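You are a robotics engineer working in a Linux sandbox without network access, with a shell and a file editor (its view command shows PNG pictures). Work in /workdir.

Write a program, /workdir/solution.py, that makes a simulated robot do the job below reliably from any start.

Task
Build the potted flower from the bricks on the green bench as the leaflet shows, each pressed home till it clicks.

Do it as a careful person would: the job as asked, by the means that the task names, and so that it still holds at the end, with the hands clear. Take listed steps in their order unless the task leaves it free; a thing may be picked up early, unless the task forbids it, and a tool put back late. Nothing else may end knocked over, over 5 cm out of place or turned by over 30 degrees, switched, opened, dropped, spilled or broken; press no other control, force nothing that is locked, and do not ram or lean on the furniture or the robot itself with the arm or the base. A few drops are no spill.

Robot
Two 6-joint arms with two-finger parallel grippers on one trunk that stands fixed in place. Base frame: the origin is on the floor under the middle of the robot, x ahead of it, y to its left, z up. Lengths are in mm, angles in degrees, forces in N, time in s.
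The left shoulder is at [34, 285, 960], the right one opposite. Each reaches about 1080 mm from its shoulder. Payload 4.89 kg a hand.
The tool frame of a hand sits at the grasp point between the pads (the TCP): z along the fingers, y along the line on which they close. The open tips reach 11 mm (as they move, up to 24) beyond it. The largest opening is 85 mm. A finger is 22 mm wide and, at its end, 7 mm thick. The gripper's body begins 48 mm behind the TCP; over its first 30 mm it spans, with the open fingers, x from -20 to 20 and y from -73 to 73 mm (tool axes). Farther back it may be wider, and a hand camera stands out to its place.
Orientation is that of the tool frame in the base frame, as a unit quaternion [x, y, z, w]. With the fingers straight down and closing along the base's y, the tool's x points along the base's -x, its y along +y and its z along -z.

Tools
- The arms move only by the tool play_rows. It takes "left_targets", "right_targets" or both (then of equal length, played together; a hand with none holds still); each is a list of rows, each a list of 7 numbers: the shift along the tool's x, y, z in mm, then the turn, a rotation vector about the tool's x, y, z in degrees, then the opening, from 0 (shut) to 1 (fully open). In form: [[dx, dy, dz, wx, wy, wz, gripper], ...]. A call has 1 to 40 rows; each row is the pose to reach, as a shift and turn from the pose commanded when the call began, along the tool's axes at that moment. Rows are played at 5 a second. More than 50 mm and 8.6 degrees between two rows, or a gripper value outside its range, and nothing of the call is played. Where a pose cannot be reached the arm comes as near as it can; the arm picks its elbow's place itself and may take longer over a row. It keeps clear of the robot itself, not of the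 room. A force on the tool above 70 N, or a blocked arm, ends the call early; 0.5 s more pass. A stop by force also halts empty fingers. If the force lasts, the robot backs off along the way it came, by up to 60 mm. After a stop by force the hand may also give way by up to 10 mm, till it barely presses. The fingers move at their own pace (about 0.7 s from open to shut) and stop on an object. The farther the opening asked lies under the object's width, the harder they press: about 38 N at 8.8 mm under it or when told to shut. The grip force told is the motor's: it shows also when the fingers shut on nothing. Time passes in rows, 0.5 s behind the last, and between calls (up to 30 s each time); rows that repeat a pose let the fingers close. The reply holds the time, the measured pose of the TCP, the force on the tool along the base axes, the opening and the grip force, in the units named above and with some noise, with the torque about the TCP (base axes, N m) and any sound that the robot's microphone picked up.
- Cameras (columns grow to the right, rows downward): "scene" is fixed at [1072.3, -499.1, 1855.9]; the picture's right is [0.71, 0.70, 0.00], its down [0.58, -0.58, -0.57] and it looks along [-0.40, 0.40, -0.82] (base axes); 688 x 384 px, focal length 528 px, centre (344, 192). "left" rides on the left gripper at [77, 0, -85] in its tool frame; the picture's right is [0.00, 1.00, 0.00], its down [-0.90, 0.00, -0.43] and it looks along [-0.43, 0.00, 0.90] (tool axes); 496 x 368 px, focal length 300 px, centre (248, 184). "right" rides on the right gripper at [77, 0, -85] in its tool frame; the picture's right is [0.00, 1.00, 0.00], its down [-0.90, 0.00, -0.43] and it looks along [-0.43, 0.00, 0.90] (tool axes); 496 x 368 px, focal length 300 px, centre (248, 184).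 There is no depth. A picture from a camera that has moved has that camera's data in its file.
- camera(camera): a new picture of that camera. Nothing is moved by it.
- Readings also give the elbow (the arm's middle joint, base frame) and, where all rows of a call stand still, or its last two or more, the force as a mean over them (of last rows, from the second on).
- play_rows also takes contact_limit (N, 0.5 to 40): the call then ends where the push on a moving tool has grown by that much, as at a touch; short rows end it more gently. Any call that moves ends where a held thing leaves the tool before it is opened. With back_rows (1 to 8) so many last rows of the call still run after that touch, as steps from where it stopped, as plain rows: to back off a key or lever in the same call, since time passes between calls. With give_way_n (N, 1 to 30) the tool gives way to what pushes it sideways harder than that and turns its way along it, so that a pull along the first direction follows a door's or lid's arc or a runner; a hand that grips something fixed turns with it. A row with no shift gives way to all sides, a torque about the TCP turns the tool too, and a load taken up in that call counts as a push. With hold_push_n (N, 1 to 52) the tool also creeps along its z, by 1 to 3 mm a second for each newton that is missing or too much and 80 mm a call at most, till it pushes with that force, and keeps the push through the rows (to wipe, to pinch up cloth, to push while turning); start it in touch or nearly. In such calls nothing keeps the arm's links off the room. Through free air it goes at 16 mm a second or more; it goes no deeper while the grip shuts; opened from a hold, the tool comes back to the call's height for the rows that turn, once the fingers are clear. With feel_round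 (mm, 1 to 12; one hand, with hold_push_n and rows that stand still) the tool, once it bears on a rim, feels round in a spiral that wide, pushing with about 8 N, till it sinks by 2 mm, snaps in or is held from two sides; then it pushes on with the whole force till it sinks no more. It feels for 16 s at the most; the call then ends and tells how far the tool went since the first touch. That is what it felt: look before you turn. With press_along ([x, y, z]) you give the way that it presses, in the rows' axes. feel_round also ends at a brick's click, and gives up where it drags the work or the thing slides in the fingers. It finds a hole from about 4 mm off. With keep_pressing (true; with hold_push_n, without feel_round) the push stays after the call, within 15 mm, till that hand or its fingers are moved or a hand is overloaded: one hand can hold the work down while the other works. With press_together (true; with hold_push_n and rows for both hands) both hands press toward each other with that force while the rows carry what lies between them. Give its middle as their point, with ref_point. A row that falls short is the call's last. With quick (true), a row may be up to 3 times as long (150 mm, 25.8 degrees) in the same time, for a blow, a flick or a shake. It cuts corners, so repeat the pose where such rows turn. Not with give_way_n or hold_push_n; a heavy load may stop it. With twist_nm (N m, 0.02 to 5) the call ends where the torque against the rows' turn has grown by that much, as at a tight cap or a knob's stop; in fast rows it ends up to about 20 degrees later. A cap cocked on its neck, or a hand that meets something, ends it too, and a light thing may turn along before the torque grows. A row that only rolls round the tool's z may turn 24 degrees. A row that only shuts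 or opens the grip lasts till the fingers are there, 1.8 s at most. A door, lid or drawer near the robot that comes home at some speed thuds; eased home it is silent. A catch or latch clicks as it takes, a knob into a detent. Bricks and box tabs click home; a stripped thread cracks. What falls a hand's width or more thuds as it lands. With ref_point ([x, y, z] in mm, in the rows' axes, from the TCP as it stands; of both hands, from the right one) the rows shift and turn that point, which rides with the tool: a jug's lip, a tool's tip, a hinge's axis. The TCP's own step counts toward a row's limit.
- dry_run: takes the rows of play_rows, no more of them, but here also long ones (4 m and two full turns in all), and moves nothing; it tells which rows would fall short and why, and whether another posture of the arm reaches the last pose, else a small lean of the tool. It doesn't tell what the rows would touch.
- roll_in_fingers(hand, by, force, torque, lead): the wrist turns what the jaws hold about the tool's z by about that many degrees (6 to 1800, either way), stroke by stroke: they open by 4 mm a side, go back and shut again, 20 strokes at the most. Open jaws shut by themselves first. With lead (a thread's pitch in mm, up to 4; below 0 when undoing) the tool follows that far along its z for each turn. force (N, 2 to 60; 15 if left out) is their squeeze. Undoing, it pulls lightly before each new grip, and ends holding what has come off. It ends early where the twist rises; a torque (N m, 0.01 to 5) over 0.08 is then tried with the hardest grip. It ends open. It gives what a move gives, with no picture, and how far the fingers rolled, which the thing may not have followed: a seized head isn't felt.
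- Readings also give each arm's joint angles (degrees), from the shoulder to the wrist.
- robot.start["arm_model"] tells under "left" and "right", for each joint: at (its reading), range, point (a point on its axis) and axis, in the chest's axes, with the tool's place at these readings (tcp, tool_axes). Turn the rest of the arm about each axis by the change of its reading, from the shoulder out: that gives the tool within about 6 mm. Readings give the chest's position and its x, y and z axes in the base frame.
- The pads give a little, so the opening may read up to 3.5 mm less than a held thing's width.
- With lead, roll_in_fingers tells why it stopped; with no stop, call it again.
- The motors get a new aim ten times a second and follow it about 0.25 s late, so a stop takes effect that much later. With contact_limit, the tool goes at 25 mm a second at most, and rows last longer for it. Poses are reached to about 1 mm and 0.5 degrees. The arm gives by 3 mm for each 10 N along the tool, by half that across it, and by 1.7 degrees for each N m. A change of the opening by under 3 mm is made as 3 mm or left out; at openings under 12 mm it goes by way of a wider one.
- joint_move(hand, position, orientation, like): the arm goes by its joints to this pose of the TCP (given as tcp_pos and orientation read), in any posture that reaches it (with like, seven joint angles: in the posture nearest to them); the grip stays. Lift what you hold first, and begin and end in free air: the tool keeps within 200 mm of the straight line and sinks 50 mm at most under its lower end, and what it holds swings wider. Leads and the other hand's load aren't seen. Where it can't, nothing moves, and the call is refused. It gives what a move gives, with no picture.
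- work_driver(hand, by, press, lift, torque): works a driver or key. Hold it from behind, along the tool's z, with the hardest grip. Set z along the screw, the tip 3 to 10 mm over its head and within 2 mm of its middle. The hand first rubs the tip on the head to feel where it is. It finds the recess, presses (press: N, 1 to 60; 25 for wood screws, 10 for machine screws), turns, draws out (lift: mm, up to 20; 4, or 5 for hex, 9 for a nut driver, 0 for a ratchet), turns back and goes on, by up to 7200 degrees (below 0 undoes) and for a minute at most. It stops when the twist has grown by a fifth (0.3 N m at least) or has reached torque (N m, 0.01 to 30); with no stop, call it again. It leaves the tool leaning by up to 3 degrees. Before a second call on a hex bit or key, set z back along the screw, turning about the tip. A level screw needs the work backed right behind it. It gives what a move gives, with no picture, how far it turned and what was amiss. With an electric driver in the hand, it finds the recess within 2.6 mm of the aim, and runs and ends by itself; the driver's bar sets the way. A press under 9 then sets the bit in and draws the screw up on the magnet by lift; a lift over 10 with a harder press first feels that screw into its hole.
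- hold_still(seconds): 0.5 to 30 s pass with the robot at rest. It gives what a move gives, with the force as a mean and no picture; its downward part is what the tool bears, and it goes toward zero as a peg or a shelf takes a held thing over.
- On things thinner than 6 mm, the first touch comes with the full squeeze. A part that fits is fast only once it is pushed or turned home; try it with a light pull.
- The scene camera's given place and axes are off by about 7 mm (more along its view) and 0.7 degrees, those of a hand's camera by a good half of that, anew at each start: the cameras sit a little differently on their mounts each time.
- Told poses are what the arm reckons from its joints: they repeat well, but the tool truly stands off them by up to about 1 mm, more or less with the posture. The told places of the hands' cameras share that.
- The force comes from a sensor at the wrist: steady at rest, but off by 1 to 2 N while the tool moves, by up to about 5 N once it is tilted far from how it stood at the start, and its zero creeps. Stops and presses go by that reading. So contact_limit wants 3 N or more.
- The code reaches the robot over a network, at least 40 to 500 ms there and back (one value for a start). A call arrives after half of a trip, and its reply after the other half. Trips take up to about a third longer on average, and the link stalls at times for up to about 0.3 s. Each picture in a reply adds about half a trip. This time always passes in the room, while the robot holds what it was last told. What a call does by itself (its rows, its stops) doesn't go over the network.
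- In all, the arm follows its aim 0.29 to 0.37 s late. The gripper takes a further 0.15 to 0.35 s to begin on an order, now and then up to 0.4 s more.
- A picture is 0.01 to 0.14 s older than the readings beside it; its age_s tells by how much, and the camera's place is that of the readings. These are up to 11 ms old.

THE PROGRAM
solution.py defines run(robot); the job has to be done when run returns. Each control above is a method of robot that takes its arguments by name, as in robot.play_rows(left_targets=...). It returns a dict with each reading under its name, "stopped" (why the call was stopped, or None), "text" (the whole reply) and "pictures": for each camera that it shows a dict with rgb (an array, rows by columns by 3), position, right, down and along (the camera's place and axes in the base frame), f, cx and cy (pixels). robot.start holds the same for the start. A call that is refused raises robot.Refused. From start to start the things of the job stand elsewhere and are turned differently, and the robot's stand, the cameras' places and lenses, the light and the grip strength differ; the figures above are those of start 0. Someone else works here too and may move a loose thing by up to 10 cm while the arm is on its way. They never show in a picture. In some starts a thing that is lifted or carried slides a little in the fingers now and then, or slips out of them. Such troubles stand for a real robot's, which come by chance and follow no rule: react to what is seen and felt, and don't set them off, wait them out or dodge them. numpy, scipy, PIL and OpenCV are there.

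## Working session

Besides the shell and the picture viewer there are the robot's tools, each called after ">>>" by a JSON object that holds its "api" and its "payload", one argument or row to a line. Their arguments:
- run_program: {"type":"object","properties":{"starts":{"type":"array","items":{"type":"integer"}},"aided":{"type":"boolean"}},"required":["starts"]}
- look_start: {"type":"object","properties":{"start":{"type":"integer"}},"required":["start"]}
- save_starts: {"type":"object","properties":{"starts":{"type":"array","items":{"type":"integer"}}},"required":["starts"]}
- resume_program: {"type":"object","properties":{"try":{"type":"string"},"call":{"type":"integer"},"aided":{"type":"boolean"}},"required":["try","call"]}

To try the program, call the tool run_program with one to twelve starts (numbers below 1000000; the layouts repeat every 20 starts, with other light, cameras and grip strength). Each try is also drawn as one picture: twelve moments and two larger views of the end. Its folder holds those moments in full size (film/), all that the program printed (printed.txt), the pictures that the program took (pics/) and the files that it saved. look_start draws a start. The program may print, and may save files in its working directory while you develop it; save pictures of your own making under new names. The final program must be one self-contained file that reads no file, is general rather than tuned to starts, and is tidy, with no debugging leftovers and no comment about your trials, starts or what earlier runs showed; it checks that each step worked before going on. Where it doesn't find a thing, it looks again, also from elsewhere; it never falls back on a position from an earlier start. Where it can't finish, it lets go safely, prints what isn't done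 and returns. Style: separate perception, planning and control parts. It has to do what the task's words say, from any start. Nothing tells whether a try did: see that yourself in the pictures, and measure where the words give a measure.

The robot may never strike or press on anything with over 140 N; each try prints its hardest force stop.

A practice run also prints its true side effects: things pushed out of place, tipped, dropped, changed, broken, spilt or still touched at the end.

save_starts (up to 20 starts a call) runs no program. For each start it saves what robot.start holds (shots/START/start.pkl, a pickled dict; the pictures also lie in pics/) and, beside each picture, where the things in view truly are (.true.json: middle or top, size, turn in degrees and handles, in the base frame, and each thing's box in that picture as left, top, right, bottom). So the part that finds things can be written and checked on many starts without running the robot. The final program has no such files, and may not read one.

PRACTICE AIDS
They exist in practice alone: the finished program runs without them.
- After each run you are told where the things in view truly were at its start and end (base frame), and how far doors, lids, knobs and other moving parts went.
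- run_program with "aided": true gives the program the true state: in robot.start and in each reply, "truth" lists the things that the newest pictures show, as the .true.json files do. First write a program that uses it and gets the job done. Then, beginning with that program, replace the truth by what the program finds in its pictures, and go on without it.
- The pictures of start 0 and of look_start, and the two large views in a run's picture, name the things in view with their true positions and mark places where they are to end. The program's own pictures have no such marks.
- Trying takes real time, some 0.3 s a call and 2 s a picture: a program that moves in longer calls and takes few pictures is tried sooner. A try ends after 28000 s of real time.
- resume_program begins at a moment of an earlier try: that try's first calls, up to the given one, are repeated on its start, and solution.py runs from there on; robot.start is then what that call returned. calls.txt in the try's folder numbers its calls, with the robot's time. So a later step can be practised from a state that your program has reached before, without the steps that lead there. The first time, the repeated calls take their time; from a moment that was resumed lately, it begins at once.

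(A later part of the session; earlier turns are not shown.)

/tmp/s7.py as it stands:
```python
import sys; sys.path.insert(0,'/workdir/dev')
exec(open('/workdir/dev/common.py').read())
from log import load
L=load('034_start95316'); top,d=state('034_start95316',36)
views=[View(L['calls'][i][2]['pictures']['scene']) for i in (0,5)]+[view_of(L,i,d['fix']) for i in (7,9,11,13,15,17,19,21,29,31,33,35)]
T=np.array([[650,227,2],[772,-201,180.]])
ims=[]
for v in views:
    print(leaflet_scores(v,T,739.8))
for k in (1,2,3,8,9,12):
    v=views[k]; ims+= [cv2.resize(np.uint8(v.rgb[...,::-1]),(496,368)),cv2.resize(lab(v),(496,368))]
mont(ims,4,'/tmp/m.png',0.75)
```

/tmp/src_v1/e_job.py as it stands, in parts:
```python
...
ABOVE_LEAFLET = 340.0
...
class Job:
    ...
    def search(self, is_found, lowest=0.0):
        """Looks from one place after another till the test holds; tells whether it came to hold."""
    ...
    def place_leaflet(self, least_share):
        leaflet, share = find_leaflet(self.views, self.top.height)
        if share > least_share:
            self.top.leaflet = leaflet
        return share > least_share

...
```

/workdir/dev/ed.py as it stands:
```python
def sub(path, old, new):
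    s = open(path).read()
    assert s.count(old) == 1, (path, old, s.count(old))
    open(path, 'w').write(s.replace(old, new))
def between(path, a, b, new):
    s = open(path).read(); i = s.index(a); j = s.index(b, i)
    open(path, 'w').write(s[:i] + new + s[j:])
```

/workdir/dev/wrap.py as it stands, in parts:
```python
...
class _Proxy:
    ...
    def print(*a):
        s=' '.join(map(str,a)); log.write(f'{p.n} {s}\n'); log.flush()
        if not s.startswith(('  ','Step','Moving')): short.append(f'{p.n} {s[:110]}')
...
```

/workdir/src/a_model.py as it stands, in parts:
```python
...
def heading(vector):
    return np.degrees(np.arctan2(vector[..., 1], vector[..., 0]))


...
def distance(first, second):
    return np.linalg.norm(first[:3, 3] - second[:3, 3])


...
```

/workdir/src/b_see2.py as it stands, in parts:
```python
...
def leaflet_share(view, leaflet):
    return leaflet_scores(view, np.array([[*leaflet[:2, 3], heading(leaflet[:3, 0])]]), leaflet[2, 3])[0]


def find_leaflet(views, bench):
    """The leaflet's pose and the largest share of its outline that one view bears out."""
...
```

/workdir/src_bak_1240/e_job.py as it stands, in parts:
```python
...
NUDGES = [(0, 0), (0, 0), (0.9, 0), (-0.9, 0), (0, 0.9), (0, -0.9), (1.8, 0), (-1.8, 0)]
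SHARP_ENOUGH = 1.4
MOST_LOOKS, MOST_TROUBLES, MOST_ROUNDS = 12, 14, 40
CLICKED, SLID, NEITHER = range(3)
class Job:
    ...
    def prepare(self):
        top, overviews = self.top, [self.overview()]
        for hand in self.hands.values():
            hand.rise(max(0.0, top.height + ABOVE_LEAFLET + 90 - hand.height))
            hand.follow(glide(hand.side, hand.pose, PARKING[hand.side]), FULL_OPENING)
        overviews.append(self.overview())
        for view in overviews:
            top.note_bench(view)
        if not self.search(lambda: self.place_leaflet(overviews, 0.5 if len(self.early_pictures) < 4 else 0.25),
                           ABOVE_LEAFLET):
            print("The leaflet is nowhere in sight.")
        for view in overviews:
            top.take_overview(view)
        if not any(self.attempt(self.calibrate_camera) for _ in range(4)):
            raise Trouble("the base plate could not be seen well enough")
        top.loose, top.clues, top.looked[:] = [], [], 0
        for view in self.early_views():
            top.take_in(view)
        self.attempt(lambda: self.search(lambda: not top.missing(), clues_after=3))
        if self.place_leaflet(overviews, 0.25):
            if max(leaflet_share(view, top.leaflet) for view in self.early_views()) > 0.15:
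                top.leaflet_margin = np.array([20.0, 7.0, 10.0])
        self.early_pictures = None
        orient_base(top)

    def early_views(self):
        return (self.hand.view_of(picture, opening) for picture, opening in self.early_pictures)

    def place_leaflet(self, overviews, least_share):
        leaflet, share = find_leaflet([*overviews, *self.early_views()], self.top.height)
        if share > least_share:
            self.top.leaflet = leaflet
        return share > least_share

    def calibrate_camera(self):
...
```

```bash
cd /workdir; sed -n 260,552p src/e_job.py
```

```text
    def leave_part(self):
        """Lets go of the held part where it is, and looks how it has come to lie."""
        part = moved([self.held], self.hand.pose)[0]
        self.let_go()
        self.top.hint(part.middle, 80)
        self.top.add_clue(part.kind.colour, part.middle)
        self.search_is_due = True
        self.hand.rise(LOOK_HEIGHT)
        self.look()

    def find_landing(self):
        """The nearest place to set the held part down, with its studs as near to upright as the arm allows."""
        hand, held = self.hand, self.held
        for tilt, _ in [*righting_tilts(held), (0, 0)]:
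            tools = islice(landings(self.top, hand.side, held, self.held_width, hand.pose, tilt), 30)
            _, tool = lowest_landing(self.room, hand.pose, tools, hand.opening, held)
            if tool is not None:
                return tool
        raise Trouble(f"there is no place to put the {held.kind} down")

    def set_down(self, tool):
        """Sets the held part down on the bench with the tool about at this pose, or elsewhere if it is not free."""
        top, hand = self.top, self.hand
        for is_last in (False, False, True):
            spot = np.append(carry(tool, self.held.middle)[:2], top.height)
            self.travel(shifted(tool, (0, 0, LIFT)))
            self.look()
            tool = landing(self.held, self.held_width, spot, *yaw_and_tilt(tool))
            if is_last or self.room.gap_from_above([tool], self.held_width + OPENING_SPARE, self.held, 0)[0] > 1:
                is_borne = hand.feel(shifted(tool, (0, 0, top.height - fingertip_height(tool, self.held_width) - 8)))
                self.check_hold()
                if is_borne and (is_last or hand.height < tool[2, 3] + 4.5):
                    self.leave_part()
                    return
                hand.move(shifted(tool, (0, 0, LIFT + max(0.0, hand.height - tool[2, 3]))))
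            top.cluttered |= cells_near(spot, 25)
            tool = self.find_landing()
        raise Trouble(f"the {self.held.kind} finds no bench under it")

    # Setting parts in

    def aim(self):
        """Brings the held part over its slot and looks; gives the tool's pose with the part pressed home."""
        top, hand = self.top, self.hand
        for _ in range(5):
            options = seatings(top, top.built, self.held, self.held_width)
            if not options:
                raise Trouble(f"the {self.held.kind} cannot be set in as it is held")
            turn, tool, _ = min(options, key=lambda option: awkwardness(*option[1:])
                                + turn_between(hand.pose, option[1]) / 150)
            self.travel(shifted(tool, (0, 0, LIFT)))
            view = self.look()
            if not self.held_is_seen or not is_held_square(self.held):
                raise Trouble(f"the {self.held.kind} has slid in the fingers")
            if top.plant_is_fresh:
                seated = seat_pose(view, top, moved([self.held], view.tool)) @ turn @ inverse(self.held.pose)
                if distance(seated, tool) < 8 and turn_between(seated, tool) < 5:
                    return hand.as_seen_in(view, seated)
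            elif not self.search(lambda: top.plant_is_fresh):
                break
        raise Trouble("the plant cannot be made out")

    def lower_onto_studs(self, seated):
        """Comes down beside any neighbour, closes up to it, and feels for the studs till it rests squarely on them.

        A neighbouring plate is hardly higher than the studs, so the height for closing up to it is felt first.
        """
        hand, aside, hover = self.hand, neighbour_clearance(self.top), HOVER
        hand.move(shifted(seated, aside + (0, 0, LIFT)))
        if hand.feel(shifted(seated, aside + (0, 0, HOVER))):
            raise Trouble(f"the {self.held.kind} met something above its slot")
        if aside.any() and self.held.kind.height == PLATE and hand.feel(shifted(seated, aside), 4):
            hover = hand.height - seated[2, 3] + 1.0
            print(f"   aside {(hand.pose - seated)[:3, 3].round(1)} {aside.round(1)}")  # DEBUG
        for _ in range(MOST_HOPS):
            hand.move(shifted(seated, (0, 0, hover)), within=0.25)
            if not hand.feel(shifted(seated, (0, 0, -2)), 4):
                raise Trouble(f"the {self.held.kind} did not meet the studs")
            miss = (hand.pose - seated)[:3, 3]
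            print(f"   touch {miss.round(1)}")  # DEBUG
            if np.hypot(*miss[:2]) < WELL_AIMED or miss[2] < ON_BEVELS:
                break
        self.check_hold()

    def press_in(self, seated):
        """One try at pressing the held part home; tells whether it clicked, slid in the fingers, or did neither."""
        hand = self.hand
        hand.click_heights = []
        self.lower_onto_studs(seated)
        print(f"   first {hand.height - seated[2, 3]:.1f}")  # DEBUG
        for _ in range(2):
            if not hand.press_home(seated[2, 3], *push_range(self.top.built)):
                print(f"   slid {hand.height - seated[2, 3]:.1f} {np.round(np.array(hand.click_heights) - seated[2, 3], 1)}")  # DEBUG
                return SLID
            print(f"   end {hand.height - seated[2, 3]:.1f} {np.round(np.array(hand.click_heights) - seated[2, 3], 1)}")  # DEBUG
            if hand.has_clicked_at(seated[2, 3]):
                return CLICKED
        return NEITHER

    def set_in(self):
        """Presses the held part home in the next slot; one that slides or sticks is left there for the fingertips."""
        self.may_press = True
        for nudge in NUDGES:
            seated = self.aim() @ pose((*nudge, 0))
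            outcome = self.press_in(seated)
            if outcome == CLICKED:
                self.let_go()
                self.hand.move(shifted(seated, (0, 0, LOOK_HEIGHT)))
                self.count_in(MOST_PROUD)
                return
            has_sunk = self.hand.height < seated[2, 3] + HOME_WITHIN
            if outcome == SLID or self.sticks_to_plant():
                self.leave_part()
                return
            if has_sunk:
                raise Trouble(f"the {self.held.kind} has slid in the fingers")
            self.hand.move(shifted(seated, (0, 0, LIFT)))
        raise Trouble(f"the {self.held.kind} does not find the studs")

    def press_with_fingertips(self, number):
        """Presses on top of a slot's part till it clicks home or is felt to be down at every spot."""
        self.switch_to(BUILDER)
        hand, spots_down = self.hand, 0
        hand.click_heights, tools = [], pressing_poses(self.top, number, hand.pose)
        self.travel(shifted(tools[0], (0, 0, LIFT)), 0)
        for tool in tools * 2:
            hand.move(shifted(tool, (0, 0, hand.height - tool[2, 3])))
            if hand.feel(shifted(tool, (0, 0, -3))) and hand.height < tool[2, 3] + 2 * STUD_HEIGHT:
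                hand.press_home(tool[2, 3], *push_range(number))
            spots_down = spots_down + 1 if abs(hand.height - tool[2, 3]) < HOME_WITHIN else 0
            print(f"   fingertips {hand.height - tool[2, 3]:.1f} {np.round(np.array(hand.click_heights) - tool[2, 3], 1)}")  # DEBUG
            hand.rise(12)
            is_home = spots_down >= (1 if hand.has_clicked_at(tool[2, 3]) else len(tools))
            if is_home:
                break
        hand.move(shifted(tools[0], (0, 0, LOOK_HEIGHT)), FULL_OPENING)
        if not is_home:
            self.look()
            raise Trouble(f"the {SLOTS[number].kind} does not go home")

    def count_in(self, most_proud):
        """Counts the next slot as filled, unless views of the plant show it empty or its part standing too high."""
        top, number, slot, eyes, denials = self.top, self.top.built, SLOTS[self.top.built], [], 0
        top.built += 1
        view = self.look()
        while view and denials < 2:
            part, match = part_in_slot(view, top.base, number)
            print("   confirm", top.plant_is_fresh, np.round(match, 2), (part.pose - top.plant[-1].pose)[2, 3].round(1))  # DEBUG
            if top.plant_is_fresh and is_borne_out(match):
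                if part.pose[2, 3] < top.plant[-1].pose[2, 3] + most_proud:
                    break
                top.built -= 1
                top.loose.append(part)
                raise Trouble(f"the {slot.kind} stands too high")
            denials += top.plant_is_fresh and match.edges < 0.55
            eyes.append(view.camera[:3, 3])
            view = len(eyes) < 3 and self.look_from(close_ups(part.middle, self.hand.pose, eyes))
        if denials > 1:
            top.hint(top.base[:3, 3], 130)
            top.built -= 1
            raise Trouble(f"the {slot.kind} is not in its slot")
        print(f"Step {slot.step}: the {slot.kind} is pressed home.")

    # The order of work

    def transfer(self, parts):
        """Brings one of these parts, or one in their way, to where the builder can take it; False if it cannot."""
        plan = best_transfer(self.top, parts, {**PARKING, self.hand.side: self.hand.pose}, self.failed_grasps)
        if plan:
            print(f"Moving the {plan.grasp.part.kind} to where it is easier to take.")
            print("  ", round(plan.cost, 1), plan.grasp.side, tuple(plan.grasp.style), plan.grasp.part.middle.round(), plan.grasp.part.pose[:3, 2].round(2), plan.landing[:3, 3].round(), np.round(yaw_and_tilt(plan.landing)))  # DEBUG
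            self.pick(plan.grasp)
            self.set_down(plan.landing)
        return plan is not None

    def tidy(self):
        """Deals with a part that lies awkwardly, while the plant is not yet in the way; False if there is none."""
        top = self.top
        handy = [part for part in top.loose if is_handy(top, part, part)]
        awkward = [part for part in top.loose if part not in handy and part.kind in top.short_of(handy)]
        if self.transfer(awkward):
            return True
        for part in awkward:
            if part.blur > SHARP_ENOUGH:
                part.blur = SHARP_ENOUGH
                self.look_from(close_ups(part.middle, self.hand.pose, []))
                return True
        return False

    def fetch(self, candidates):
        """Sets one of these parts in the next slot or, if none can be taken for that, brings one to hand."""
        top = self.top
        options = [(cost + discredit(grasp, self.failed_grasps), grasp) for part in candidates
                   for cost, grasp in direct_grasps(top, part, top.built, top.parts(part))]
        if options:
            self.pick(min(options, key=itemgetter(0))[1])
            self.set_in()
        elif not self.transfer(candidates):
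            for part in candidates:
                top.doubt(part)
            top.looked *= 0.5
            top.caution *= 0.6
            raise Trouble(f"no {(candidates or [SLOTS[top.built]])[0].kind} can be taken")

    def advance(self, may_tidy):
        """Does the next useful thing; whatever lies loose on the plant comes first."""
        top, kind = self.top, SLOTS[self.top.built].kind
        if self.search_is_due or not any(part.kind == kind for part in top.loose):
            top.suspect_plant()
            self.search(lambda: not top.missing(), clues_after=1)
            self.search_is_due = False
        strays = [part for part in top.loose if is_on_plant(top, part)]
        unpressed = [part for part in strays if self.may_press and lies_in_slot(top, part)]
        if unpressed:
            self.may_press = False
            self.press_with_fingertips(top.built)
            top.loose.remove(unpressed[0])
            self.count_in(np.inf)
        elif strays or not (may_tidy and self.tidy()):
            self.fetch(strays or [part for part in top.loose if part.kind == kind])

    def recover(self):
        """Leaves the hand empty and in free air."""
        top, hand = self.top, self.hand
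        hand.rest(1.0)
        if self.held and hand.opening < self.held_width - 9:
            print(f"The {self.held.kind} has slipped out of the fingers.")
            print("  ", hand.pose[:3, 3].round())  # DEBUG
            top.hint(hand.pose[:3, 3], 150)
            self.held = None
        if self.held:
            self.held_opening = hand.opening
            self.look()
            if is_on_plant(top, moved([self.held], hand.pose)[0]) and self.sticks_to_plant():
                self.leave_part()
        if self.room.gap([hand.pose], hand.opening, self.held, 0)[0] < 20 or hand.height < top.height + 120:
            hand.rise(LIFT)
        if self.held:
            self.set_down(self.find_landing())

    def attempt(self, step):
        """Runs a step and tells whether it went without trouble; after trouble it clears up as far as it can."""
        for is_first, action in ((True, step), (False, self.recover), (False, self.recover), (False, self.recover)):
            try:
                action()
                return is_first
            except SETBACKS as trouble:
                print(f"Trouble: {trouble}.")
                if not isinstance(trouble, Trouble): print("CRASH", __import__("traceback").format_exc())  # DEBUG
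                self.search_is_due = True
        if self.held:
            raise Trouble(f"the {self.held.kind} cannot be put down")
        return False

    def build(self):
        top = self.top
        self.prepare()
        while top.built < len(SLOTS):
            built, troubles, top.caution, top.cluttered[:] = top.built, 0, 1.0, False
            for count in range(MOST_ROUNDS):
                may_tidy = troubles < MOST_TROUBLES / 2 and count < MOST_ROUNDS / 2
                troubles += not self.attempt(lambda: self.advance(may_tidy))
                if top.built != built or troubles == MOST_TROUBLES:
                    break
            if top.built == built:
                raise Trouble(f"the {SLOTS[built].kind} of step {SLOTS[built].step} could not be set in")
        if self.hands[BUILDER].has_heard_pop:
            print("A joint may have sprung, so the flower gets a last press from the top.")
            self.press_with_fingertips(len(SLOTS) - 1)

    def withdraw(self):
        """Lets go of anything still held, as low as it will go, and takes the arm out of the way."""
        hand = self.hand
        if self.held:
            hand.feel(shifted(hand.pose, (0, 0, max(-115.0, self.top.height - hand.height))))
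            self.let_go()
            hand.rise(LOOK_HEIGHT)
        self.travel(PARKING[hand.side])


def run(robot):
    job = Job(robot)
    try:
        job.build()
        print("The potted flower is built.")
    except SETBACKS as trouble:
        if not isinstance(trouble, Trouble): print("CRASH", __import__("traceback").format_exc())  # DEBUG
        left = ", ".join(f"{slot.kind} (step {slot.step})" for slot in SLOTS[job.top.built:])
        print(f"Not finished: {trouble}. Still to be set in: {left or 'nothing'}.")
    try:
        job.withdraw()
    except SETBACKS as trouble:
        print(f"The arm could not be parked: {trouble}.")
```

```bash
cd /workdir; cat > /tmp/e1.py <<'E'
import sys; sys.path.insert(0,'/workdir/dev')
from ed import sub
sub('/workdir/src/e_job.py','''        if not self.search(lambda: self.place_leaflet(overviews, 0.5 if len(self.early_pictures) < 4 else 0.25),
                           ABOVE_LEAFLET):
''','''        if not self.search(lambda: self.place_leaflet(overviews), ABOVE_LEAFLET):
''')
sub('/workdir/src/e_job.py','''        if self.place_leaflet(overviews, 0.25):
''','''        if self.place_leaflet(overviews):
''')
sub('/workdir/src/e_job.py','''    def place_leaflet(self, overviews, least_share):
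        leaflet, share = find_leaflet([*overviews, *self.early_views()], self.top.height)
        if share > least_share:
            self.top.leaflet = leaflet
        return share > least_share
''','''    def place_leaflet(self, overviews):
        """Fits the leaflet to the views so far; a faint fit will do close to an earlier one, or for want of any."""
        top = self.top
        leaflet, share = find_leaflet([*overviews, *self.early_views()], top.height)
        is_placed = share > CLEAR_SHARE or share > FAINT_SHARE and (
            len(self.early_pictures) >= 4 if top.leaflet is None else distance(leaflet, top.leaflet) < 120)
        if is_placed:
            top.leaflet = leaflet
        print("   leaflet", leaflet is not None and leaflet[:3, 3].round(), round(share, 2), is_placed)  # DEBUG
        return is_placed
''')
sub('/workdir/src/e_job.py','''SHARP_ENOUGH = 1.4
''','''SHARP_ENOUGH, CLEAR_SHARE, FAINT_SHARE = 1.4, 0.5, 0.25
''')
E
python3 /tmp/e1.py; grep -n "^def distance" -A4 src/a_model.py; cat dev/make.sh dev/final.sh; cat >> /tmp/s7.py <<'E'
l,s=find_leaflet(views,739.8); print(l[:3,3],heading(l[:3,0]),s,[round(float(leaflet_share(v,l)),2) for v in views])
E
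OMP_NUM_THREADS=1 python3 /tmp/s7.py
```

```text
137:def distance(first, second):
138-    return np.linalg.norm(first[:3, 3] - second[:3, 3])
139-
140-
141-def turn_between(first, second):
#!/bin/bash
cd /workdir; cat src/a_model.py src/b_see.py src/b_see2.py src/b_see3.py src/c_plan.py src/d_control.py src/e_job.py "$@" > solution.py; python3 -c "import ast;ast.parse(open('solution.py').read())"; wc -l solution.py
#!/bin/bash
cd /workdir; cat src/a_model.py src/b_see.py src/b_see2.py src/b_see3.py src/c_plan.py src/d_control.py src/e_job.py | grep -v '# DEBUG' > ${1:-solution.py}; python3 -c "import ast;ast.parse(open('${1:-solution.py}').read())"; wc -l ${1:-solution.py}
[0.78 0.  ]
[0.75 0.  ]
[0. 0.]
[0. 0.]
[0. 0.]
[0. 0.]
[0. 0.]
[0. 0.]
[0. 0.]
[0. 0.]
[0.18 0.  ]
[0.12 0.  ]
[0.   0.01]
[0. 0.]
[632.  216.  739.8] 1.5000000000000002 0.47197632682520574 [0.41, 0.43, 0.21, 0.0, 0.0, 0.0, 0.0, 0.0, 0.0, 0.0, 0.31, 0.47, 0.0, 0.0]
```

```bash
cd /workdir; cat runs/034_start9320/printed.txt | grep -v "^   " | head -60; echo ------; cat runs/034_start92708/printed.txt | grep -v "^   " | head -60
```

```text
408 Trouble: the right arm was stopped in row 7 (right hand): the held thing left the tool.
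409 The red 2x2 brick has slipped out of the fingers.
505 A joint may have sprung, so the flower gets a last press from the top.
521 The potted flower is built.
7 notes, 523 calls, 83 pics, cpu 76s, real 1718s, rss 215MB
------
374 Trouble: the black 2x4 plate has slid in the fingers.
420 Trouble: the black 2x4 plate has slid in the fingers.
516 Trouble: the fingers did not close on the green 2x6 plate.
691 The potted flower is built.
8 notes, 692 calls, 148 pics, cpu 118s, real 2059s, rss 214MB
```

```bash
cd /workdir; cp -r src src_bak_1510; dev/make.sh dev/wrap.py
```

```text
2583 solution.py
```

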